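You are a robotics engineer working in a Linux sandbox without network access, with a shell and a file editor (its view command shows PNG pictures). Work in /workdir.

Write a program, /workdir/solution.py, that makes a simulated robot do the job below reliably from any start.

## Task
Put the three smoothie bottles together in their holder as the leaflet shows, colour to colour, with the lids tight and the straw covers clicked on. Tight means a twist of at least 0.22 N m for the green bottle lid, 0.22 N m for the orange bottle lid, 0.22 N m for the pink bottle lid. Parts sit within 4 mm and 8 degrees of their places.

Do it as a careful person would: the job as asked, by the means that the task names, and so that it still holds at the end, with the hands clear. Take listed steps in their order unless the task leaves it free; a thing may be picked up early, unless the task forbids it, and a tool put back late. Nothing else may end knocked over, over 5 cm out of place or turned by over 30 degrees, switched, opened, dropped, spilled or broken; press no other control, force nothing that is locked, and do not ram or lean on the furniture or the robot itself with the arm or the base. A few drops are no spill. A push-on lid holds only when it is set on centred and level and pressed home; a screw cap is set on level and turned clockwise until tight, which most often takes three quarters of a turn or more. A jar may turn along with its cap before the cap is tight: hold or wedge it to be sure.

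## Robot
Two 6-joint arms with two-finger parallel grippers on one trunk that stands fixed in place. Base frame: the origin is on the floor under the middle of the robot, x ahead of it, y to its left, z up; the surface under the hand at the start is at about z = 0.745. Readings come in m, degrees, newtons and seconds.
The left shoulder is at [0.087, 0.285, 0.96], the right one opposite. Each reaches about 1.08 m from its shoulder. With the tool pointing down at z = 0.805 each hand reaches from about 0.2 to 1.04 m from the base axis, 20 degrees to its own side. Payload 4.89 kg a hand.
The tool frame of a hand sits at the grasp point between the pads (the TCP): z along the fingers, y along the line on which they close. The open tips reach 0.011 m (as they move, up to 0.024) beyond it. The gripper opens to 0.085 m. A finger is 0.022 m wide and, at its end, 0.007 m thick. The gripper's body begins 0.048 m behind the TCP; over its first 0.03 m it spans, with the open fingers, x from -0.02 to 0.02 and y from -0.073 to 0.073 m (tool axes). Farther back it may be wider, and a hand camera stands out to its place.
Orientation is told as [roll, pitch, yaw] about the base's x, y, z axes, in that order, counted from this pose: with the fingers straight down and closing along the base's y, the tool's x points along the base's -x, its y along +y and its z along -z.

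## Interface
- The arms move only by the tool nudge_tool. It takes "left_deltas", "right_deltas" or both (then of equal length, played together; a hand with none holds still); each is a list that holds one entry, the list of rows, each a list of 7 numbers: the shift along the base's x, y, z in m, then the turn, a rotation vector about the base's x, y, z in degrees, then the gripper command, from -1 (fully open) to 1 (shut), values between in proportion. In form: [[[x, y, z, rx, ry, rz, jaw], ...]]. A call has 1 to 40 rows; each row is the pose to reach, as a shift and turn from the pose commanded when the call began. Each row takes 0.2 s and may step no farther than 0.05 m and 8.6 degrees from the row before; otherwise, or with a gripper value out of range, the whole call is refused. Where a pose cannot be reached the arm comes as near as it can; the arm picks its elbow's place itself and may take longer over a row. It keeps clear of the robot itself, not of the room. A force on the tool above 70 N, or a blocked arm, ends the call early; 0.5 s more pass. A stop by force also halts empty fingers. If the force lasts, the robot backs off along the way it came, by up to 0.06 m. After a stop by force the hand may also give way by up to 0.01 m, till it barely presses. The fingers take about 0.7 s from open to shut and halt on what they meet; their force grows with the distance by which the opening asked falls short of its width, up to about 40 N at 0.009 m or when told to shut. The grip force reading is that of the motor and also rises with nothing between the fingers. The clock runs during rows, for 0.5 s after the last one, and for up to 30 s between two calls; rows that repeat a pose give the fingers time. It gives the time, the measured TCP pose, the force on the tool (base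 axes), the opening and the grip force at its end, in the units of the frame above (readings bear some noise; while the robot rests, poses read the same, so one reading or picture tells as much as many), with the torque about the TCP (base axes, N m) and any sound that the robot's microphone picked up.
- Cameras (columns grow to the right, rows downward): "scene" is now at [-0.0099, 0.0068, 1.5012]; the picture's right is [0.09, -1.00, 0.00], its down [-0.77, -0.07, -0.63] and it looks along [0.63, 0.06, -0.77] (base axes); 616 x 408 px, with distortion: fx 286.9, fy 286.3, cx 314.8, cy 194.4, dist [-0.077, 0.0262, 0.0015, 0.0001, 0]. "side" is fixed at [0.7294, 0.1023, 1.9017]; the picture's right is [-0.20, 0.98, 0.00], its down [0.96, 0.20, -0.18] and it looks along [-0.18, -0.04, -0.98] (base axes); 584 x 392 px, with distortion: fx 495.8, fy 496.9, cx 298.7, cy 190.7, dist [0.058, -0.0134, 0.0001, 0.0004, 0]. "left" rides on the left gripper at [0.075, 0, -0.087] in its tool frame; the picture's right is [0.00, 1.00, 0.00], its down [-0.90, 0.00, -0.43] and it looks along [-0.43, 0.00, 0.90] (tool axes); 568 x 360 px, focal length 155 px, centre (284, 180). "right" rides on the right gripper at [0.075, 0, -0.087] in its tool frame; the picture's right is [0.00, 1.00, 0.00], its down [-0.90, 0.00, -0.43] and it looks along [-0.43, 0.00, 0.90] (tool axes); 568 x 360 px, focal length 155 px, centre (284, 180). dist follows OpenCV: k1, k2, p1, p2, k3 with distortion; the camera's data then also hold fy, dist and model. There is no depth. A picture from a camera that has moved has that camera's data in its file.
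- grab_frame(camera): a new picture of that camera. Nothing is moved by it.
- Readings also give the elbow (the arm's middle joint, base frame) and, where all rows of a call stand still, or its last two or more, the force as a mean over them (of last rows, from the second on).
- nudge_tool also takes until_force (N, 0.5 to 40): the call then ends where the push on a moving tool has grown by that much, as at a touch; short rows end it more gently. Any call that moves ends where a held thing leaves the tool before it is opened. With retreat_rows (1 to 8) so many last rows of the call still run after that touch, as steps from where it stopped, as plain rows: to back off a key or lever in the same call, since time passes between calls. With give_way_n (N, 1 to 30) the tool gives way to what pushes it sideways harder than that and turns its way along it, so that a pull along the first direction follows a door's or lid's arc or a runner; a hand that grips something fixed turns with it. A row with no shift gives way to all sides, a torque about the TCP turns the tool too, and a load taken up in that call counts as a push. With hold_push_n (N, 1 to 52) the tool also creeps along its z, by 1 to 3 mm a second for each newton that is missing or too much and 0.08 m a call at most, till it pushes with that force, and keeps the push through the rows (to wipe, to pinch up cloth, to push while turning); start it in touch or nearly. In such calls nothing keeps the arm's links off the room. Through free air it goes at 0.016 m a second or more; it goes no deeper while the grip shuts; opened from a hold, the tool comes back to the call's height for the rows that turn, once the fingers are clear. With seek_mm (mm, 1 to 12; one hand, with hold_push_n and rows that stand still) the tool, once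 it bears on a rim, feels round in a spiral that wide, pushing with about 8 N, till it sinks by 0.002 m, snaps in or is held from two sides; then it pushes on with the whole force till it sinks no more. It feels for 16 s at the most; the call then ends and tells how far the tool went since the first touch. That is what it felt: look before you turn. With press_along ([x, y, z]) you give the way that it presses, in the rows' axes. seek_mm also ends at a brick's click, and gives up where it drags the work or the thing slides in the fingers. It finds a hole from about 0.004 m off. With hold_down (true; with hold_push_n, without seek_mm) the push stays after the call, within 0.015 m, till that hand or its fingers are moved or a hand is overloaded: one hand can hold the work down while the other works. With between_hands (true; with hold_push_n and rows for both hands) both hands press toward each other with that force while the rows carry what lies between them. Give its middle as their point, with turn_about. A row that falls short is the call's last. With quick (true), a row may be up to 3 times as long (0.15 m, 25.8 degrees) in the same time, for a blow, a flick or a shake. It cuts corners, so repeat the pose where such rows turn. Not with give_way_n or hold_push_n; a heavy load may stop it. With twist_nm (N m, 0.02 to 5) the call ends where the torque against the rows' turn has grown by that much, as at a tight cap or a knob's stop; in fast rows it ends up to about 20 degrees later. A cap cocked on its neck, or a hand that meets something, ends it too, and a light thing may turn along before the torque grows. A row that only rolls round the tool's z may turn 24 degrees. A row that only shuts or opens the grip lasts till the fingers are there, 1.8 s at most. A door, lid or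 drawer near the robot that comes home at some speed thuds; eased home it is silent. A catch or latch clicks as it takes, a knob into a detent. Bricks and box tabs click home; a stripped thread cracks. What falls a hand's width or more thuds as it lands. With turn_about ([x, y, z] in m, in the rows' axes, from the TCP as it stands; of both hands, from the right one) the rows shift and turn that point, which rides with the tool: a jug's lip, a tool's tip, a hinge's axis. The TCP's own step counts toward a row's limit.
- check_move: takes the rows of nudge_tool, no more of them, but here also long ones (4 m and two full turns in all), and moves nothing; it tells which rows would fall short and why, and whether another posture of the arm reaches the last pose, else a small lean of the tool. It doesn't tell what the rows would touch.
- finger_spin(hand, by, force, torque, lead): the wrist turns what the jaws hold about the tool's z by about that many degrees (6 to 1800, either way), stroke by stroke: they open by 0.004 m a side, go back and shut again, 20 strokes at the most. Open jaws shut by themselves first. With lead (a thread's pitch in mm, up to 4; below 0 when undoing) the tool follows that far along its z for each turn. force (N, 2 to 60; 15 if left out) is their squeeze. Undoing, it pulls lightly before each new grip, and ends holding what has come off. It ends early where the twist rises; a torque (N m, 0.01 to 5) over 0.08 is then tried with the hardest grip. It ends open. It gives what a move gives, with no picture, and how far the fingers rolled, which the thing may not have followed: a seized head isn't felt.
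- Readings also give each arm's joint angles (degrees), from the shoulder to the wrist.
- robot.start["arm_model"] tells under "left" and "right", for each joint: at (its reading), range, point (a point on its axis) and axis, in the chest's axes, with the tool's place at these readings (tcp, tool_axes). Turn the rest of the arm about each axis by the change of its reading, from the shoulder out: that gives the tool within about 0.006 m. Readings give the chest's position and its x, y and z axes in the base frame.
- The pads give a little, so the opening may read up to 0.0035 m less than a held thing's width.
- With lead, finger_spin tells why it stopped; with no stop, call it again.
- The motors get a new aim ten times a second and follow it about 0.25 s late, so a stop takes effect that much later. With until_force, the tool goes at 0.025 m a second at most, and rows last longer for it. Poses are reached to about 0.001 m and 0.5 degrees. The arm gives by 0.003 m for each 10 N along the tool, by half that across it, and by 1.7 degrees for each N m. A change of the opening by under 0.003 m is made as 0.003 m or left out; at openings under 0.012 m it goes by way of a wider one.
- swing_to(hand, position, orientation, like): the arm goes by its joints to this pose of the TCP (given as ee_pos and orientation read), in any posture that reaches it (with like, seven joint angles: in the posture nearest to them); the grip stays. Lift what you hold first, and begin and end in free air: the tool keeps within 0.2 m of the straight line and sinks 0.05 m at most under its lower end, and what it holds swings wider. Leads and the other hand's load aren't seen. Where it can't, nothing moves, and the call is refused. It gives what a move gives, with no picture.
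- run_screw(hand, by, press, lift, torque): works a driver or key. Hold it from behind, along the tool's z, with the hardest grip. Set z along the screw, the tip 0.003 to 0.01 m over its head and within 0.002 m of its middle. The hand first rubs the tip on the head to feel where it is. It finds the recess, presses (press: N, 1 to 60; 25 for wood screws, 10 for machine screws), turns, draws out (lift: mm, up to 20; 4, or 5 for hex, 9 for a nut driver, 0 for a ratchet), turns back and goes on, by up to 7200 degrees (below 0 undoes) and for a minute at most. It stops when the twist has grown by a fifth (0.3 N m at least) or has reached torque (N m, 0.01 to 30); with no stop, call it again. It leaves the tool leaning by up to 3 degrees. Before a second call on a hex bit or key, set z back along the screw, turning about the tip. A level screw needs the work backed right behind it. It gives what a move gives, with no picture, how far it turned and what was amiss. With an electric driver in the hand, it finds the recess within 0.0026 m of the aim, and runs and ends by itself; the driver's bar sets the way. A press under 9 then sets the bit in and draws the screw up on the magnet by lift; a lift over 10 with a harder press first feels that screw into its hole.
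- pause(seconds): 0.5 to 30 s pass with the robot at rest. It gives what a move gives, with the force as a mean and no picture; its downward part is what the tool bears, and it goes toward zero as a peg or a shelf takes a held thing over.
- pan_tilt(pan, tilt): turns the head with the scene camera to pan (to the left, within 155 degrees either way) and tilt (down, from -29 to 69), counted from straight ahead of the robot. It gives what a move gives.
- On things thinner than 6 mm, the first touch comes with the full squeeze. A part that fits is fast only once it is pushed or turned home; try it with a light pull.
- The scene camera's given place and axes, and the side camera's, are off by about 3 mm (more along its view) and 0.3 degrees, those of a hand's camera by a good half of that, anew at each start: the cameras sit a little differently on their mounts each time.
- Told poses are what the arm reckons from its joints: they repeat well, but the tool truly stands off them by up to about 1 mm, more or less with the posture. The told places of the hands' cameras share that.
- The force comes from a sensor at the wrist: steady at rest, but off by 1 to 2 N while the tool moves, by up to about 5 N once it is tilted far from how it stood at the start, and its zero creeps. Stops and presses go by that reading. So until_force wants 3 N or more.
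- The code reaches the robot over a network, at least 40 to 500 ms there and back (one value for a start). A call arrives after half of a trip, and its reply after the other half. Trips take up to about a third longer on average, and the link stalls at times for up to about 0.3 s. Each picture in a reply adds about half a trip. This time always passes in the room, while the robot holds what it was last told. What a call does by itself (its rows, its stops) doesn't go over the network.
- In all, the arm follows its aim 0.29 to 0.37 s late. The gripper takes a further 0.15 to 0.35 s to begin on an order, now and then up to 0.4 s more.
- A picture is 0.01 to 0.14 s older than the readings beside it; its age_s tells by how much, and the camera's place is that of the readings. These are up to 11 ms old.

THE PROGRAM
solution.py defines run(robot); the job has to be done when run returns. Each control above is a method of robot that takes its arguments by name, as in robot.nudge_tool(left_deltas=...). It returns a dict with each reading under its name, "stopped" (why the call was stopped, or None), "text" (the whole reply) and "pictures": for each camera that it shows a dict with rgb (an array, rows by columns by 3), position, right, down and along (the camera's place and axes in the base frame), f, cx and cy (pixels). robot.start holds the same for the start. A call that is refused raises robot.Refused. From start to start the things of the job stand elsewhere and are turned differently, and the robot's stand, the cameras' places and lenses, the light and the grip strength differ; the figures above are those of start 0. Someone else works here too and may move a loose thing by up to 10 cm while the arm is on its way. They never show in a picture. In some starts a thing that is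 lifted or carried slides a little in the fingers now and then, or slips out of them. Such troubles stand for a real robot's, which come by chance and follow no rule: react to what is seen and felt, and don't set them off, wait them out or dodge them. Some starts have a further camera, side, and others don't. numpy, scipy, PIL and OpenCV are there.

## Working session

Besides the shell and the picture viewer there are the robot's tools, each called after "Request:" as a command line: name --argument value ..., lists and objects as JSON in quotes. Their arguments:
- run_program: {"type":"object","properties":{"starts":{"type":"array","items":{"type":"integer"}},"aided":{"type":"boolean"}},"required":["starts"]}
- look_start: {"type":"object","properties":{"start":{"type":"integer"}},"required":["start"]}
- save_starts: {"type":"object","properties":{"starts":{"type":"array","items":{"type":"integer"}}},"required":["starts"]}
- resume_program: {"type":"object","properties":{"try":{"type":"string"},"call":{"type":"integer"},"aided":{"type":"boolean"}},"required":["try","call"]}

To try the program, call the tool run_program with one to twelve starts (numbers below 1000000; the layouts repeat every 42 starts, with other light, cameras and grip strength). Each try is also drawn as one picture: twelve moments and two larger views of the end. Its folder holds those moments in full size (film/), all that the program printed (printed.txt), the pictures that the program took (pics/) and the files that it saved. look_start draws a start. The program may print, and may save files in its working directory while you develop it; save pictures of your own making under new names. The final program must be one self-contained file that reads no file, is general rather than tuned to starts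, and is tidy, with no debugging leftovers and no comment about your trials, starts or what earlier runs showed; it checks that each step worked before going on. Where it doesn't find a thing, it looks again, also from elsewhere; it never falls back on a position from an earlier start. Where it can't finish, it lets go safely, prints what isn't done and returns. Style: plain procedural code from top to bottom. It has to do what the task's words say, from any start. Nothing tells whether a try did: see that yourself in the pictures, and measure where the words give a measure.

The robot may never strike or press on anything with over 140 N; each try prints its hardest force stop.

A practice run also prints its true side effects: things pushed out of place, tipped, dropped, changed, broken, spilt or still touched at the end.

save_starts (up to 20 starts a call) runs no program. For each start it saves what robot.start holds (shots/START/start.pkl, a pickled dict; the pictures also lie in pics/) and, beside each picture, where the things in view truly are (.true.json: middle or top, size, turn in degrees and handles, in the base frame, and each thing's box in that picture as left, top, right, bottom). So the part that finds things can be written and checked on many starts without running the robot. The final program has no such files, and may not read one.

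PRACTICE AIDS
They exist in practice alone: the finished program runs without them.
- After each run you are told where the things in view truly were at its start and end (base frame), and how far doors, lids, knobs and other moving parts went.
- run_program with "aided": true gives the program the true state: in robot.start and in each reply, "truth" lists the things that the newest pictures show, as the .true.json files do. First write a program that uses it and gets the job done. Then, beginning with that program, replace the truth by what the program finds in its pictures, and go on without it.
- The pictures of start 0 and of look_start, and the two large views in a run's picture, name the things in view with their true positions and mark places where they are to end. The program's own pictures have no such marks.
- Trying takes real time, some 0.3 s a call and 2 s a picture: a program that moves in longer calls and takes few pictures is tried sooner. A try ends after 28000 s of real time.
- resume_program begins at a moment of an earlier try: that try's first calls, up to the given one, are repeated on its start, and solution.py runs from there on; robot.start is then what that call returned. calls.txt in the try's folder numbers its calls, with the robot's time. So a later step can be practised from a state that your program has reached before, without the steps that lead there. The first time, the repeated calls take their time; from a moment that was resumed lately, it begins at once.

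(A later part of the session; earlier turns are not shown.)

```bash
cd /workdir && cat src/e_work.py
```

```text
# ---------------------------------------------------------------- planning grasps

# Where a part is gripped: the point on its axis, and how far the finger tips go beyond that point.
GRIP = {"bottle": (0.012, 0.010), "strainer": (0.011, 0.006), "lid": (-0.005, 0.006),
        "straw": (0.064, 0.006), "cover": (0.002, 0.005)}
# The same, and the width there, for the bottle's neck and the strainer's basket.
SLIM = {"bottle": (0.054, 0.008, 0.044), "strainer": (-0.009, 0.006, 0.034)}
LYING = {"bottle": 90, "strainer": 79, "lid": 90, "straw": 90, "cover": 90}  # the lean of a part on its side
ROOM = 0.0025  # the least gap between the hand and anything else


def grasp_at(t, point, beyond, z, y, width):
    """A tool pose with the finger tips so far beyond a point, and the part in the tool's axes."""
    R = frame(z, y)
    p = point + (beyond - tip_reach(width)) * z
    load = moved(t, R.T @ (t.p - p), R.T @ t.R)
    load.width = width
    return Record(p=p, R=R, load=load, narrowest=width, worth=0, deeper=0)


def side_grasps(t, pitches, shifts=(0,), slim=False):
    """Grasps across a part's axis, with the fingers pitched from that axis and shifted along it."""
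    axis = t.R[:, 2]
    if t.kind == "bottle" and not slim:
        closings = [y for y in t.R.T[:2] if abs(y[2]) < 0.4]
    elif abs(axis[2]) > 0.99:
        closings = [unit(np.cross(axis, level(a))) for a in range(0, 180, 15)]
    else:
        swings = (0, -30, 30, -60, 60, 90) if abs(axis[2]) > 0.8 else (0, -15, 15, -30, 30)
        closings = [turn(axis, a) @ unit(np.cross(UP, axis)) for a in swings]
    slim |= t.kind == "strainer" and tilt(t) > 115
    along, beyond, width = SLIM[t.kind] if slim else (*GRIP[t.kind], WIDTH[t.kind])
    for y, pitch, shift in product(closings, np.radians(pitches), shifts):
        upper = np.cross(y, axis) * (1 if np.cross(y, axis)[2] >= 0 else -1)
        z = -axis * np.cos(pitch) - upper * np.sin(pitch)
        for side in (1, -1) if z[2] < -0.45 else ():
            yield grasp_at(t, t.p + (along + shift) * axis, beyond, z, side * y, width)


def end_grasps(t):
    """Grasps of a short part that lies: on its two ends or askew, and off its middle if need be."""
    if abs(t.R[2, 2]) > 0.4:
        return
    for skew, lean, offset, beyond, side in product(
            (0, 20, -20, 40, -40, 60, -60), (0, 20, -20, 40, -40), (0, 0.005, -0.005), (0.004, -0.002), (1, -1)):
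        y = turn(UP, skew) @ t.R[:, 2]
        width = np.abs(level(skew)[:2]) @ (HEIGHT[t.kind], WIDTH[t.kind])
        point = t.p + offset * np.cross(UP, y)
        grasp = grasp_at(t, point, beyond, -turn(y, lean) @ frame(y, UP)[:, 1], side * y, width)
        grasp.narrowest = min(HEIGHT[t.kind], WIDTH[t.kind])
        grasp.worth = 0.5 * beyond - 0.3 * abs(offset) - 1e-4 * abs(skew)
        yield grasp


def straw_grasps(t, places=(0.076, 0.068, 0.056, 0.035), pitches=(0, 30, 45, 60)):
    """Grasps of a straw toward either end, with a corner of the pads just beyond its axis at one of these places.

    One that leans may be taken from any side. One that lies may be taken askew, as the fingers will turn it.
    """
    turns = [(0, a / 2) if abs(t.R[2, 2]) < 0.1 else (a, 0) for a in (0, 30, -30, 60, -60)]
    for end, along, pitch, (swing, skew), side in product((1, -1), places, pitches, turns, (1, -1)):
        R = turn(UP, skew) @ (t.R * (1, end, end))
        axis, point = R[:, 2], t.p + end * along * t.R[:, 2]
        y = turn(axis, swing) @ level(heading(axis) + 90)
        z = turn(y, -pitch) @ -axis
        if z[2] < -0.45:
            across = unit(z - (z @ axis) * axis)
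            tip = point + (0.001 + 0.006 * abs(axis[2])) * across - 0.011 * unit(across - (across @ z) * z)
            tip = tip if pitch else point - 0.018 * axis
            grasp = grasp_at(moved(t, point - along * axis, R), tip, 0, z, side * y, WIDTH["straw"])
            grasp.deeper = 0.006 if pitch else 0
            grasp.worth = 1e-4 * (min(pitch, 50) - abs(skew)) - 0.1 * abs(along - 0.058) - 0.002 * (along > 0.07)
            yield grasp


def fitting_grasps(t):
    """The grasps with which a part can go straight to its seat."""
    return side_grasps(t, (0,)) if tilt(t) < 8 else straw_grasps(t) if t.kind == "straw" else ()


def leaning(load, tool, lean):
    """The nearest turn of a held part at which its axis leans so much."""
    R = tool @ load.R
    now = angle_between(R[:, 2], UP)
    side = -tool[:, 2] if now > 165 else tool[:, 2] if now < 1 < lean else R[:, 2]
    return turn(unit(np.cross(UP, side)), lean - now) @ R


def can_rest(grasp, lean):
    """Whether the hand stays clear of a surface on which it sets its load down with this lean."""
    load = grasp.load
    R = leaning(load, grasp.R, lean)
    up = (R @ load.R.T)[2]
    spheres = hand_spheres(load.width)
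    lowest = ((spheres[:, :3] - load.p) @ up - spheres[:, 3]).min()
    return up[2] < -0.3 and lowest > (surface_points(load) @ R[2]).min() + ROOM


def rightings(t):
    """The leans to which a part may be turned next on its way to standing, each with the grasps for that."""
    lean = tilt(t)
    pitches = range(-60, 61, 15) if lean < 45 else lean - np.array([30, 38, 45, 52, 60])
    grasps = [*side_grasps(t, pitches, (0.004 if t.kind == "lid" else 0,))]
    goals = (0,) if lean < 115 else (30, LYING[t.kind])
    return [(goal, [grasp for grasp in grasps if can_rest(grasp, goal)]) for goal in goals]


def way_out(R):
    """The steepest way on which open fingers leave what is between them."""
    return unit(UP - R[2, 1] * R[:, 1])


def with_room(hand, t, grasps):
    """Those of the grasps that the hand has room for, each with its opening and its worth."""
    room = ROOM * state.strictness ** 2
    for grasp in grasps:
        p, R, width = grasp.p, grasp.R, grasp.load.width
        shut = clearance(hand, single(p, R), width, skip=[t])
        for spare in (0.016, 0.008, 0.005) if shut >= room else ():
            way_in = stretch(hand, (p + 0.07 * way_out(R), R), (p, R), 0.01)
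            gap = min(shut, clearance(hand, way_in, width + spare, skip=[t]))
            if gap >= room and clearance(hand, way_in, width + spare) > 0.8 * room:
                slant = angle_between(R[:, 2], -UP) + angle_between(grasp.load.R[:, 2], -UP)
                roll = abs(wrist_roll(hand, p, R) - wrist_roll(hand, *state.aim[hand]))
                grasp.opening = width + spare
                grasp.hover = p + (0.05 if t.kind == "bottle" else 0.035) * way_out(R)
                grasp.worth += min(gap, 0.008) + 0.3 * spare - 0.01 * abs(R[2, 1]) - 5e-5 * slant - 1e-5 * roll
                yield grasp
                break


def best_grasps(hand, t, grasps):
    """The few best grasps that the hand can get to."""
    ranked = sorted(with_room(hand, t, grasps), key=lambda grasp: -grasp.worth)
    return (grasp for grasp in ranked[:8] if route(hand, state.aim[hand], (grasp.hover, grasp.R), grasp.opening))


def holding_pose(load, p, R):
    """The tool's pose that brings what it holds to this pose."""
    tool = R @ load.R.T
    return p - tool @ load.p, tool


def free_spots(hand, t):
    """Level places for a part within a hand's reach, with room round them, the handiest first."""
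    board = state.board
    points = corners(np.arange(-0.08, 0.15, 0.02), np.arange(-0.52, 0.53, 0.02), (0,))
    edge = np.abs((np.abs(points[:, :2]) - board.boxes[0, 3:5]).max(1))
    points = points[edge > WIDTH[t.kind] / 2 + 0.015] + board.p + 0.03 * UP
    down = rolled_frame(hand, points, np.tile(-UP, (len(points), 1)), np.zeros(len(points)))
    points = points[arm_spheres(hand, points + 0.15 * UP, down)[2]]
    others = [other for other in state.things if other is not board and other is not t]
    room = np.min([distance_to(other, points) for other in others], 0) - WIDTH[t.kind] / 2
    room = np.minimum(room, distance_to(state.holder, points) - 0.05)
    worth = np.minimum(room, 0.07) - 0.15 * np.linalg.norm((points - t.p)[:, :2], axis=1)
    spots = []
    for i in np.argsort(-worth):
        if room[i] > 0.025 and len(spots) < 8 and all(np.linalg.norm(points[i] - spot) > 0.05 for spot in spots):
            spots.append(points[i])
    return spots


def leads_on(hand, t, placed):
    """Whether the hand would have room to go on with a part, if it were placed so."""
    things = state.things
    state.things = [other for other in things if other is not t] + [placed]
    grasps = fitting_grasps(placed) if tilt(placed) < 8 or t.kind == "straw" else rightings(placed)[-1][1]
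    possible = any(grasp.worth > 0.002 for grasp in with_room(hand, placed, grasps))
    state.things = things
    return possible


def room_to_rest(hand, t, load, p, R):
    """Whether the hand can come down to a pose with its load, open there and leave."""
    wide = load.width + 0.016
    way_down = stretch(hand, (p + 0.10 * way_out(R), R), (p + 0.013 * UP, R), 0.02)
    return (clearance(hand, single(p, R), load.width, skip=[t]) > ROOM
            and clearance(hand, way_down, wide, skip=[t]) > 0.015
            and clearance(hand, single(p + 0.02 * UP, R), wide, load, [t]) > 0.015)


def resting_pose(hand, t, load, start, lean):
    """A tool pose that sets a load down with this lean, where the work on it can go on."""
    R = leaning(load, start[1], lean)
    for spot in free_spots(hand, t):
        if abs(lean - tilt(t)) < 20 < lean and np.linalg.norm((spot - t.p)[:2]) < 0.06:
            continue
        places = [rested(moved(load, spot, turn(UP, yaw) @ R)) for yaw in range(0, 360, 20)]
        poses = [holding_pose(load, placed.p, placed.R) for placed in places]
        poses.sort(key=lambda pose: angle_between(pose[1][:, 2], start[1][:, 2]) + 0.3 * abs(wrist_roll(hand, *pose)))
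        for p, tool in islice((pose for pose in poses if room_to_rest(hand, t, load, *pose)), 4):
            if (leads_on(hand, t, moved(load, p + tool @ load.p, tool @ load.R))
                    and route(hand, start, (p + lift_for(t) * UP, tool), load.width, load, [t])):
                return p, tool
    return None


def shifting_grasps(t):
    """Ways to stand a part up, or else to lay it where there is more room: each a lean and its grasps."""
    if t.kind == "straw":
        return [(LYING[t.kind], straw_grasps(t, (0.076, 0.056, 0.03, 0, -0.03, -0.06), (45, 60, 75, 90)))]
    options = rightings(t)
    if tilt(t) > 45:
        lean = LYING[t.kind] if tilt(t) < 115 else tilt(t)
        shifts = {"bottle": (0, -0.03, -0.055), "cover": (0, 0.01, -0.01)}.get(t.kind, (0,))
        pitches = tilt(t) + np.array([-20, 0, 20, 40, -40])
        last_resort = side_grasps(t, pitches, slim=True) if t.kind == "bottle" else end_grasps(t)
        options += [(lean, side_grasps(t, pitches, shifts)), (lean, last_resort)]
    return options


def plan_shift(hand, t):
    """A grasp and a resting pose that bring a part nearer to being fitted."""
    for lean, grasps in shifting_grasps(t):
        for grasp in best_grasps(hand, t, grasps):
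            rest = resting_pose(hand, t, grasp.load, (grasp.p + lift_for(t) * UP, grasp.R), lean)
            if rest:
                return grasp, rest
    return None


def free_fall(load):
    """How far over its seat a straw is, when the fingers that hold it come to the lid."""
    lowest = ((hand_spheres(load.width)[:, :3] - load.p) @ load.R[:, 2]).min()
    return max(ENTRY["straw"] - SEAT["straw"] - lowest, 0) if load.kind == "straw" else 0


def seat_turn(hand, load, colour):
    """The best turn at which the hand can bring its load to its seat."""
    seat = seated(load.kind, colour)
    stack = [t for t in state.things if np.linalg.norm((t.p - seat.p)[:2]) < 0.02 and t is not state.holder]
    found = []
    for yaw in (90, -90, 0, 180) if load.kind == "bottle" else range(0, 360, 15):
        R = turn(UP, yaw) @ seat.R
        p, tool = holding_pose(load, seat.p + free_fall(load) * UP, R)
        gap = clearance(hand, single(p, tool), load.width + 0.014, skip=stack)
        high = p + (HEIGHT[load.kind] + 0.03) * UP
        if gap > ROOM and clearance(hand, single(high - tool[:, 0] * CAMERA[0], tool), 0.03, skip=stack) > ROOM:
            roll = abs(wrist_roll(hand, p, tool) - wrist_roll(hand, *state.aim[hand]))
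            found.append((min(gap, 0.015) - 1e-5 * roll - 0.003 * tool[0, 0], R))
    return max(found, key=lambda item: item[0])[1] if found else None


def over_seat(load, middle, R):
    """The tool's pose that holds a part well over the rim of its seat."""
    return holding_pose(load, at_height(middle, TABLE_Z + ENTRY[load.kind] + HEIGHT[load.kind] / 2 + 0.034), R)


def plan_fit(hand, t, colour):
    """A grasp with which a part can be fitted as it is."""
    for grasp in best_grasps(hand, t, fitting_grasps(t)):
        load, lifted = grasp.load, (grasp.p + lift_for(t) * UP, grasp.R)
        R = seat_turn(hand, load, colour)
        if R is not None and route(hand, lifted, over_seat(load, seated(t.kind, colour).p, R), load.width, load, [t]):
            return grasp
    return None


def has_room(t, things):
    """Whether a hand would have room to take a part, if it were among these things."""
    known, state.things = state.things, things
    free = any(plan_shift(hand, t) for hand in HANDS)
    state.things = known
    return free


def hemmed_in(t):
    """Whether the parts that are fitted before it will leave no room to take this one."""
    earlier = KINDS[:KINDS.index(t.kind)]
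    stacks = [seated(kind, colour) for kind in (*earlier, t.kind) for colour in COLOURS]
    for stack in stacks:
        stack.boxes = stack.boxes + (0, 0, 0, 0.006, 0.006, 0.006, 0)
    return not has_room(t, [other for other in state.things if other.kind not in earlier] + stacks)


def in_the_way(t):
    """The loose part to take away first, if loose parts are what leaves no room to take this one."""
    near = [other for other in loose() if other is not t and distance_to(other, t.p) < 0.1 + HEIGHT[t.kind] / 2]
    if near and has_room(t, [other for other in state.things if not any(other is one for one in near)]):
        return min(near, key=lambda other: distance_to(other, t.p))
    return None


# ---------------------------------------------------------------- taking and setting down

def feel_down(hand, depth, slow=(), up=UP):
    """Go down until something is touched, slowly over the given stretches. Tells whether it was."""
    p, R = state.aim[hand]
    steps = [0.0]
    while steps[-1] < depth:
        near = any(low - 0.004 <= steps[-1] <= high for low, high in slow)
        steps.append(min(depth, steps[-1] + (0.002 if near else 0.005)))
    return follow(hand, (p - np.outer(steps[1:], up), np.array([R] * (len(steps) - 1))), until_force=4)


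def held_thing(hand):
    p, R = tool_pose(hand)
    load = state.load[hand]
    return moved(load, p + R @ load.p, R @ load.R)


def seen_in_hand(hand, view):
    """The held part as the view shows it, in the tool's axes."""
    t = held_thing(hand)
    p, R = view.tool
    fit = refine(t, [view], (0.003, 0, 0), (0, 4, 0), axes=frame(t.p - view.p, R[:, 1]))
< truncated lines 307-415 >
...ate.load[hand], state.aim[hand], lean) for lean in leans)
        try:
            set_down(hand, *next(filter(None, rests), state.taken_from))
        except Setback:
            if holding(hand):
                feel_down(hand, 0.3)
                let_go(hand)
    if state.load[hand]:
        note("LOST", state.load[hand].kind, held_thing(hand).p.round(3))
        state.load[hand], state.lost = None, True
    if clearance(hand, single(*state.aim[hand]), state.jaw[hand]) < 0.015:
        rise(hand, 0.06)
    state.jaw[hand] = FULL_OPEN


# ---------------------------------------------------------------- fitting

# How high over the table the rim is that a part goes into or over.
ENTRY = {"bottle": 0.062, "strainer": 0.141, "lid": 0.149, "straw": 0.166, "cover": 0.189}
# How far over its seat a part may be when a light push takes it no farther.
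SLACK = {"bottle": 0.012, "strainer": 0.009, "lid": 0.011, "straw": 0.025, "cover": 0.005}
# Where a part is tried, in mm along the tool's x and y, one after the other.
PECKS = [(0, 0), (1.5, 0), (-1.5, 0), (0, 1.4), (0, -1.4), (3, 0), (-3, 0), (1.5, 1.5), (-1.5, -1.5),
         (1.5, -1.5), (-1.5, 1.5), (4.5, 0), (-4.5, 0), (0, 2.8), (0, -2.8), (6.5, 0), (-6.5, 0)]
THREAD = 550  # how far a lid turns from set on to tight
PITCH = 0.004
TIGHT = 0.35  # N m
PUSH = 20  # N on a lid while it is turned
GIVE = 0.0005  # how far the arm is strained for each newton of push


def aim(hand, colour):
    """Look at the seat from straight above. Gives its middle and the turn for the held part."""
    load = state.load[hand]
    for _ in range(3):
        R = seat_turn(hand, load, colour)
        if R is None:
            raise Setback(f"the {hand} hand has no room at the {colour} pocket")
        face = seated(top_face(colour), colour)
        tool = frame(-UP, R @ load.R[1])
        travel(hand, *overhead_pose(hand, at_height(face.p, TABLE_Z + ENTRY[load.kind]), tool))
        view = take_view(hand)
        check_load(hand, view)
        if follow_holder([view], False):
            fit = refine(seated(face.kind, colour), [view], (0.002, 0.002, 0), (0, 0, face.kind == "pocket"))
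            note("aim", load.kind, fit.p.round(4), round(fit.share, 2), ((fit.p - face.p) * 1000).round(1), round(heading(fit.R[:, 0]) - heading(face.R[:, 0]), 1))
            if plainness(fit) > 0.7 and np.linalg.norm(fit.p - face.p) < 0.006:
                return fit.p, fit.R @ face.R.T @ R
        spots = state.holder.p + corners((0.07,), (-0.06, 0.06), (0,))
        follow_holder([view] + [view for spot in spots for view in look_from_above(hand, spot, 0)], True)
    raise Setback(f"the seat for the {load.kind} is not to be seen")


def bring_over(hand, p, R):
    """Bring the held part's lower end to a point, and make good what the arm is off by."""
    load = state.load[hand]
    half = HEIGHT[load.kind] / 2
    go_straight(hand, *holding_pose(load, p + half * UP, R))
    for _ in range(2):
        t = held_thing(hand)
        miss = (p - t.p + half * t.R[:, 2]) * (1, 1, 0)
        if np.linalg.norm(miss) < 0.0005:
            return
        go_straight(hand, state.aim[hand][0] + 0.7 * miss)


def lower_in(hand, middle, R):
    """Lower the held part into its seat, trying round about if it meets a rim."""
    load = state.load[hand]
    margin = 0.025 if load.kind == "straw" else 0.006
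    start = at_height(middle, TABLE_Z + ENTRY[load.kind] + margin)
    seat_z = TABLE_Z + SEAT[load.kind] + free_fall(load)
    tool = frame(-UP, R @ load.R[1])
    travel(hand, *over_seat(load, middle, R))
    if load.kind != "cover":
        check_load(hand, take_view(hand))
    for x, y in PECKS:
        bring_over(hand, start + tool @ (x, y, 0) / 1000, R)
        check_grip(hand)
        depth = held_thing(hand).p[2] - seat_z
        feel_down(hand, depth + 0.004, ((0, margin + 0.005), (depth - SLACK[load.kind], 1)))
        check_grip(hand)
        over = held_thing(hand).p[2] - seat_z
        note("lowered", load.kind, (x, y), bool(state.reply["stopped"]), round(over * 1000, 1), reading(hand, "ft_force"))
        if over < SLACK[load.kind]:
            return
        rise(hand, depth - over)
    raise Setback(f"the {load.kind} does not go in")


def press(hand, force, angles, **options):
    """Press down while the tool rolls clockwise through these angles. Gives how far it rolled."""
    axis = state.aim[hand][1][:, 2]
    before = wrist_roll(hand, *tool_pose(hand))
    send(hand, [(0, 0, 0, *(axis * a)) for a in angles], hold_push_n=force, **options)
    state.aim[hand] = tool_pose(hand)
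    note("press", force, round(wrist_roll(hand, *tool_pose(hand)) - before), round(held_thing(hand).p[2], 4), reading(hand, "ft_force"), reading(hand, "ft_torque"))
    return wrist_roll(hand, *state.aim[hand]) - before


def ease_off(hand):
    push = reading(hand, "ft_force")[2]
    if push > 4:
        rise(hand, GIVE * push)


def grip_anew(hand, middle, turned, roll):
    """Let go of a lid that has been turned so far, roll the wrist to a new angle and grip it again."""
    load = state.load[hand]
    ease_off(hand)
    set_jaws(hand, load.width + 0.010)
    rise(hand, 0.002)
    height = TABLE_Z + SEAT["lid"] + max(THREAD - turned, 0) / 360 * PITCH
    p = at_height(middle, height + GRIP["lid"][0] - GRIP["lid"][1] + tip_reach(load.width))
    now = wrist_roll(hand, *state.aim[hand])
    go_straight(hand, p, rolled_frame(hand, p, -UP, now))
    angles = np.linspace(0, np.clip(roll - now, -240, 240), 13)[1:]
    p, R = state.aim[hand]
    send(hand, [(0, 0, 0, *(R[:, 2] * a)) for a in angles])
    state.aim[hand] = p, turn(R[:, 2], angles[-1]) @ R
    set_jaws(hand, 0)
    load.p, load.R = np.array([0, 0, p[2] - height]), TOOL_DOWN
    check_grip(hand)


def tighten(hand, zero):
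    """Turn the lid on in small steps. Tells whether it comes to bear the twist at a standstill."""
    for _ in range(10):
        press(hand, PUSH, (0, 0, 2, 2, 2))
        if reading(hand, "ft_torque")[2] - zero > TIGHT:
            return True
    return False


def screw_on(hand, middle, turned):
    """Turn a lid down stroke by stroke and tighten it. The push keeps the holder from turning along."""
    zero = reading(hand, "ft_torque")[2]
    for _ in range(8):
        if wrist_roll(hand, *state.aim[hand]) > 90:
            grip_anew(hand, middle, turned, -140)
        roll = wrist_roll(hand, *state.aim[hand])
        angles = [0]
        while angles[-1] < min(230, 130 - roll):
            angles.append(angles[-1] + (4 if abs(turned + angles[-1] - THREAD) < 30 else 12))
        turned += press(hand, PUSH, angles, twist_nm=0.15)
        check_grip(hand)
        if "torque" in str(state.reply["stopped"]):
            if turned < THREAD / 2:
                press(hand, 3, np.linspace(0, max(-165 - wrist_roll(hand, *state.aim[hand]), -240), 21))
                raise Setback("the lid is cocked")
            if tighten(hand, zero):
                return
    raise Setback("the lid finds no thread")


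def click_on(hand):
    """Press the cover home. Tells whether it was heard to click."""
    for force in (20, 32):
        press(hand, force, [0] * 10)
        if state.clicked:
            break
    return state.clicked


def mark_fitted(t, colour):
    seat = seated(t.kind, colour)
    t.p, t.R, t.home = seat.p, seat.R, colour


def shows_on_seat(face, views, shift, swing):
    """Whether the views show the face of a seated part where it should be. A straw has play in its lid."""
    straw = face.kind == "straw end"
    fit = refine(face, views, shift * np.array([1, 1, not straw]), 0 if straw else swing)
    note("at seat", face.kind, len(views), ((fit.p - face.p) * 1000).round(1), round(tilt(fit), 1), round(fit.share, 2))
    return plainness(fit) > 1 and np.linalg.norm(fit.p - face.p) < (0.007 if straw else 0.0045) and tilt(fit) < 8


def look_at_seat(hand, kind, colour):
    """Look from all round whether a part is on its seat. Gives that and the views."""
    views = views_round(hand, seated(FACE[kind], colour))
    if not views:
        raise Setback(f"the {colour} pocket can't be seen from two sides")
    follow_holder(views, True)
    return shows_on_seat(seated(FACE[kind], colour), views, 0.003, 4), views


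def finish(hand, colour, middle, turned=0):
    """Fasten the held part on its seat and let go. Unless it was felt or heard to go home, look if it has."""
    load = state.load[hand]
    try:
        if load.kind == "lid":
            screw_on(hand, middle, turned)
        if load.kind == "lid" or load.kind == "cover" and click_on(hand):
            load.home = colour
    finally:
        ease_off(hand)
        t = let_go(hand)
    face = seated(FACE[t.kind], colour)
    face.p[:2] = middle[:2]
    if not (t.home or t.kind != "cover" and shows_on_seat(face, [take_view(hand)], (0.003, 0.003, 0), 0)
            or look_at_seat(hand, t.kind, colour)[0]):
        raise Setback(f"the {t.kind} does not sit in its place")
    mark_fitted(t, colour)


def on_seat(t, colour):
    miss = t.p - seated(t.kind, colour).p
    return np.linalg.norm(miss[:2]) < 0.005 and -0.004 < miss[2] < SLACK[t.kind] and tilt(t) < 8


def next_step(t, colour):
    """Fit a part if it can be taken from above, or else bring it nearer to that."""
    for hand in HANDS if 2 * t.p[1] + state.holder.p[1] > 0 else HANDS[::-1]:
        park(other_hand(hand))
        if not study(hand, t):
            continue
        if colour and on_seat(t, colour) and t.kind not in ("lid", "cover"):
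            return mark_fitted(t, colour)
        state.clicked = False
        grasp = plan_fit(hand, t, colour) if colour else None
        if grasp and on_seat(t, colour):
            grip(hand, t, grasp)
            return finish(hand, colour, t.p, max(THREAD - (t.p[2] - TABLE_Z - SEAT["lid"]) / PITCH * 360, 0))
        if grasp:
            take(hand, t, grasp)
            middle, R = aim(hand, colour)
            lower_in(hand, middle, R)
            return finish(hand, colour, middle)
        plan = plan_shift(hand, t)
        if plan:
            take(hand, t, plan[0])
            return set_down(hand, *plan[1])
    neighbour = colour and in_the_way(t)
    if neighbour:
        return next_step(neighbour, None)
    t.put_off += 1
    raise Setback(f"there is no room to take the {t.kind}")


# ---------------------------------------------------------------- the job

def survey():
    find_holder()
    views = overview(0, 0)
    find_furniture(views)
    find_parts(views, missing())


def search_again(kind, colour):
    """Look over the table anew, from other places, and on and round the seat of the part whose turn it is."""
    count = state.searches = state.searches + 1
    doubted = state.doubted if count % 3 else ()
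    views = overview((0, 70, -70)[count % 3], (0.04, -0.04)[count % 2])
    follow_holder(views, True)
    keep_track(views, loose())
    state.lost = False
    t = seated(kind, colour)
    if (kind, t.colour) in missing():
        hand = HANDS[int(t.p[1] < 0)]
        park(other_hand(hand))
        there, close_views = look_at_seat(hand, kind, colour)
        views += close_views
        if there:
            state.things.append(t)
            t.home = None if kind in ("lid", "cover") else colour
    for search in (candidates, perched_candidates):
        find_parts(views, missing(), doubted, search)
    if not (loose(kind, colour) or t.home):
        raise Setback(f"a {kind} is not to be found")


def pull_holder():
    """Slide the holder forward by its middle bottle, to see and get at what lies close behind it."""
    hand, shift = HANDS[int(state.holder.p[1] < 0)], np.array([-0.03, 0, 0])
    park(other_hand(hand))
    handles = [t for kind in ("lid", "bottle") for t in state.things if (t.kind, t.home) == (kind, COLOURS[1])]
    for t in handles:
        for grasp in best_grasps(hand, t, side_grasps(t, (0,), slim=t.kind == "bottle")):
            grip(hand, t, grasp)
            try:
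                go_straight(hand, state.aim[hand][0] + shift, step=0.004)
            finally:
                let_go(hand)
            place_holder(state.holder.p + shift, state.holder.R)
            state.things = [other for other in state.things if other.home or not other.put_off]
            state.doubted, state.lost = [], True
            return


def advance(kind, colour):
    """Do the next thing that brings a part of this kind to the pocket of this colour."""
    seat = seated(kind, colour)
    if state.lost or not loose(kind, colour):
        search_again(kind, colour)
    else:
        next_step(min(loose(kind, colour), key=lambda t: (t.put_off, np.linalg.norm(t.p - seat.p))), colour)


def attempt(step, *arguments):
    """Try a step from a clean start. Tells whether it went through."""
    try:
        for hand in HANDS:
            put_away(hand)
        step(*arguments)
        return True
    except Setback as setback:
        note("SETBACK", step.__name__, *[a for a in arguments if isinstance(a, str)], setback, "|", state.reply["stopped"])
        print(f"Setback at {state.reply['t']:.0f} s: {setback}.")
        return False


def assemble(last, trouble):
    """Fit all parts up to those of one kind, in order, turning to the pocket that has given least trouble."""
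    while True:
        steps = [(kind, colour) for kind, colour in product(KINDS[:KINDS.index(last) + 1], COLOURS)
                 if not fitted(kind, colour) and all(trouble[other, colour] < 10 for other in KINDS)]
        if not steps:
            break
        step = min(steps, key=lambda step: (KINDS.index(step[0]), trouble[step] // 3))
        state.strictness = max(1 - 0.08 * trouble[step], 0.6)
        if trouble[step] >= 3 and not state.pulled and all(t.put_off for t in loose(*step)):
            state.pulled = True
            attempt(pull_holder)
        trouble[step] += 0.4 if attempt(advance, *step) else 1
    state.strictness = 1.0


def make_room(kind):
    """Take the parts for later steps away from where they would be hemmed in."""
    for t in loose():
        if (t.kind in KINDS[KINDS.index(kind) + 1:] and t.kind != "straw" and any(t is other for other in state.things)
                and distance_to(state.holder, t.p) < 0.15 and hemmed_in(t)):
            note("hemmed in", t.kind, t.colour)
            attempt(next_step, t, None)


def run(robot):
    wake(robot)
    if not any(attempt(survey) for _ in range(2)):
        print("Nothing is done: the holder was not found.")
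        return
    for hand in HANDS[::-1]:
        any(attempt(calibrate, hand) for _ in range(3))
    trouble = dict.fromkeys(product(KINDS, COLOURS), 0)
    for kind in KINDS:
        make_room(kind)
        assemble(kind, trouble)
    for hand in HANDS:
        attempt(park, hand)
    for kind in KINDS:
        for colour in COLOURS:
            if not fitted(kind, colour):
                print(f"Not done: the {kind} at the {colour} pocket.")
```

```bash
cd /workdir && sed -n 300,420p src/e_work.py
```

```text
def seen_in_hand(hand, view):
    """The held part as the view shows it, in the tool's axes."""
    t = held_thing(hand)
    p, R = view.tool
    fit = refine(t, [view], (0.003, 0, 0), (0, 4, 0), axes=frame(t.p - view.p, R[:, 1]))
    return moved(fit, R.T @ (fit.p - p), R.T @ fit.R)


def gripping(hand, width):
    return abs(reading(hand, "opening") - width + 0.001) < 0.0035


def check_grip(hand):
    load = state.load[hand]
    if not gripping(hand, load.width):
        raise Setback(f"the {load.kind} has slipped")


def check_load(hand, view):
    """Make sure that the held part sits in the fingers as it did when it was gripped."""
    check_grip(hand)
    if state.load[hand].kind == "straw":
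        return
    then, now = state.first_seen, seen_in_hand(hand, view)
    slide = np.linalg.norm(now.p - then.p + MARK[now.kind] * (now.R[:, 2] - then.R[:, 2]))
    swing = angle_between(now.R[:, 2], then.R[:, 2])
    note("in hand", now.kind, round(slide * 1000, 1), round(swing, 1), round(now.share, 2))
    if max(slide / 0.0025, swing / 10) * state.strictness ** 2 > (1.5 if now.kind == "cover" else 1):
        raise Setback(f"the {now.kind} has slid in the fingers")


def grip(hand, t, grasp):
    """Close the fingers on a part, after a last look whether it is still there."""
    way_down = stretch(hand, (grasp.hover + 0.1 * UP, grasp.R), (grasp.hover, grasp.R), 0.01)
    roomy = clearance(hand, way_down, FULL_OPEN) > 0.008 and way_to(hand, grasp.hover, grasp.R)
    state.jaw[hand] = FULL_OPEN if roomy else grasp.opening
    travel(hand, grasp.hover, grasp.R)
    fit = refine(t, [take_view(hand)], (0.003, 0.003, 0), 0, 8)
    note("before grasp", t.kind, (fit.p - t.p).round(4) * 1000, round(fit.share, 2), "lean", round(angle_between(grasp.R[:, 2], -UP)), grasp.opening)
    if plainness(fit) < 0.5 or np.linalg.norm(fit.p - t.p) * state.strictness > 0.007:
        raise Setback(f"the {t.kind} has moved")
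    set_jaws(hand, grasp.opening)
    depth = np.linalg.norm(grasp.hover - grasp.p)
    if feel_down(hand, depth + grasp.deeper, [(depth, 1)] if grasp.deeper else (), way_out(grasp.R)):
        if tool_pose(hand)[0][2] > grasp.p[2] + 0.002:
            raise Setback(f"the fingers met something on their way to the {t.kind}")
        ease_off(hand)
    set_jaws(hand, 0)
    note("gripped", t.kind, reading(hand, "opening"), reading(hand, "grasp_force"), reading(hand, "ft_force"))
    width = np.clip(reading(hand, "opening") + 0.001, grasp.narrowest, grasp.load.width)
    if not gripping(hand, width):
        t.put_off += 1
        if t.put_off > 1:
            doubt(t)
        set_jaws(hand, grasp.opening)
        raise Setback(f"the fingers did not get the {t.kind}")
    p, R = tool_pose(hand)
    offset = R.T @ (grasp.p + grasp.R @ grasp.load.p - p)
    offset[1] = grasp.load.p[1]
    slant = turn((0, 1, 0), turn_vector(R.T @ grasp.R)[1])
    state.load[hand] = moved(grasp.load, offset, slant @ grasp.load.R)
    state.load[hand].width, state.taken_from = width, (p, R)
    forget(t)


def lift_for(t):
    """How far a part is lifted to be clear of where it rests."""
    return {"straw": 0.07, "bottle": 0.045}.get(t.kind, 0.025)


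def take(hand, t, grasp):
    """Grip a part and lift it clear."""
    grip(hand, t, grasp)
    state.first_seen = seen_in_hand(hand, take_view(hand))
    rise(hand, lift_for(t))
    check_grip(hand)


def let_go(hand):
    """Open the fingers and draw them up, clear of the part. Gives the part as it was left."""
    t = held_thing(hand)
    state.load[hand] = None
    state.things.append(t)
    set_jaws(hand, t.width + 0.014)
    p, R = state.aim[hand]
    rise(hand, max(highest_z(t) + 0.04 - p[2], 0.03), way_out(R))
    set_jaws(hand, FULL_OPEN)
    return t


def set_down(hand, p, R):
    """Bring the held part to a resting pose, feel for the table and leave it there."""
    travel(hand, p + lift_for(state.load[hand]) * UP, R)
    for _ in range(2):
        over = tool_pose(hand)[0][2] - p[2]
        if over > 0.006:
            feel_down(hand, over + 0.012, ((over - 0.01, 1),))
    if not holding(hand):
        raise Setback(f"the {state.load[hand].kind} has slipped")
    note("set down", round((tool_pose(hand)[0][2] - p[2]) * 1000, 1))
    t = let_go(hand)
    t.p = rested(t).p


def holding(hand):
    return state.load[hand] and reading(hand, "opening") > 0.003


def put_away(hand):
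    """Set down whatever the hand still holds, at worst right where it is, and bring the hand into free air."""
    if holding(hand):
        t = held_thing(hand)
        leans = () if t.kind == "straw" else (0, LYING[t.kind])
        rests = (resting_pose(hand, t, state.load[hand], state.aim[hand], lean) for lean in leans)
        try:
            set_down(hand, *next(filter(None, rests), state.taken_from))
        except Setback:
            if holding(hand):
                feel_down(hand, 0.3)
```

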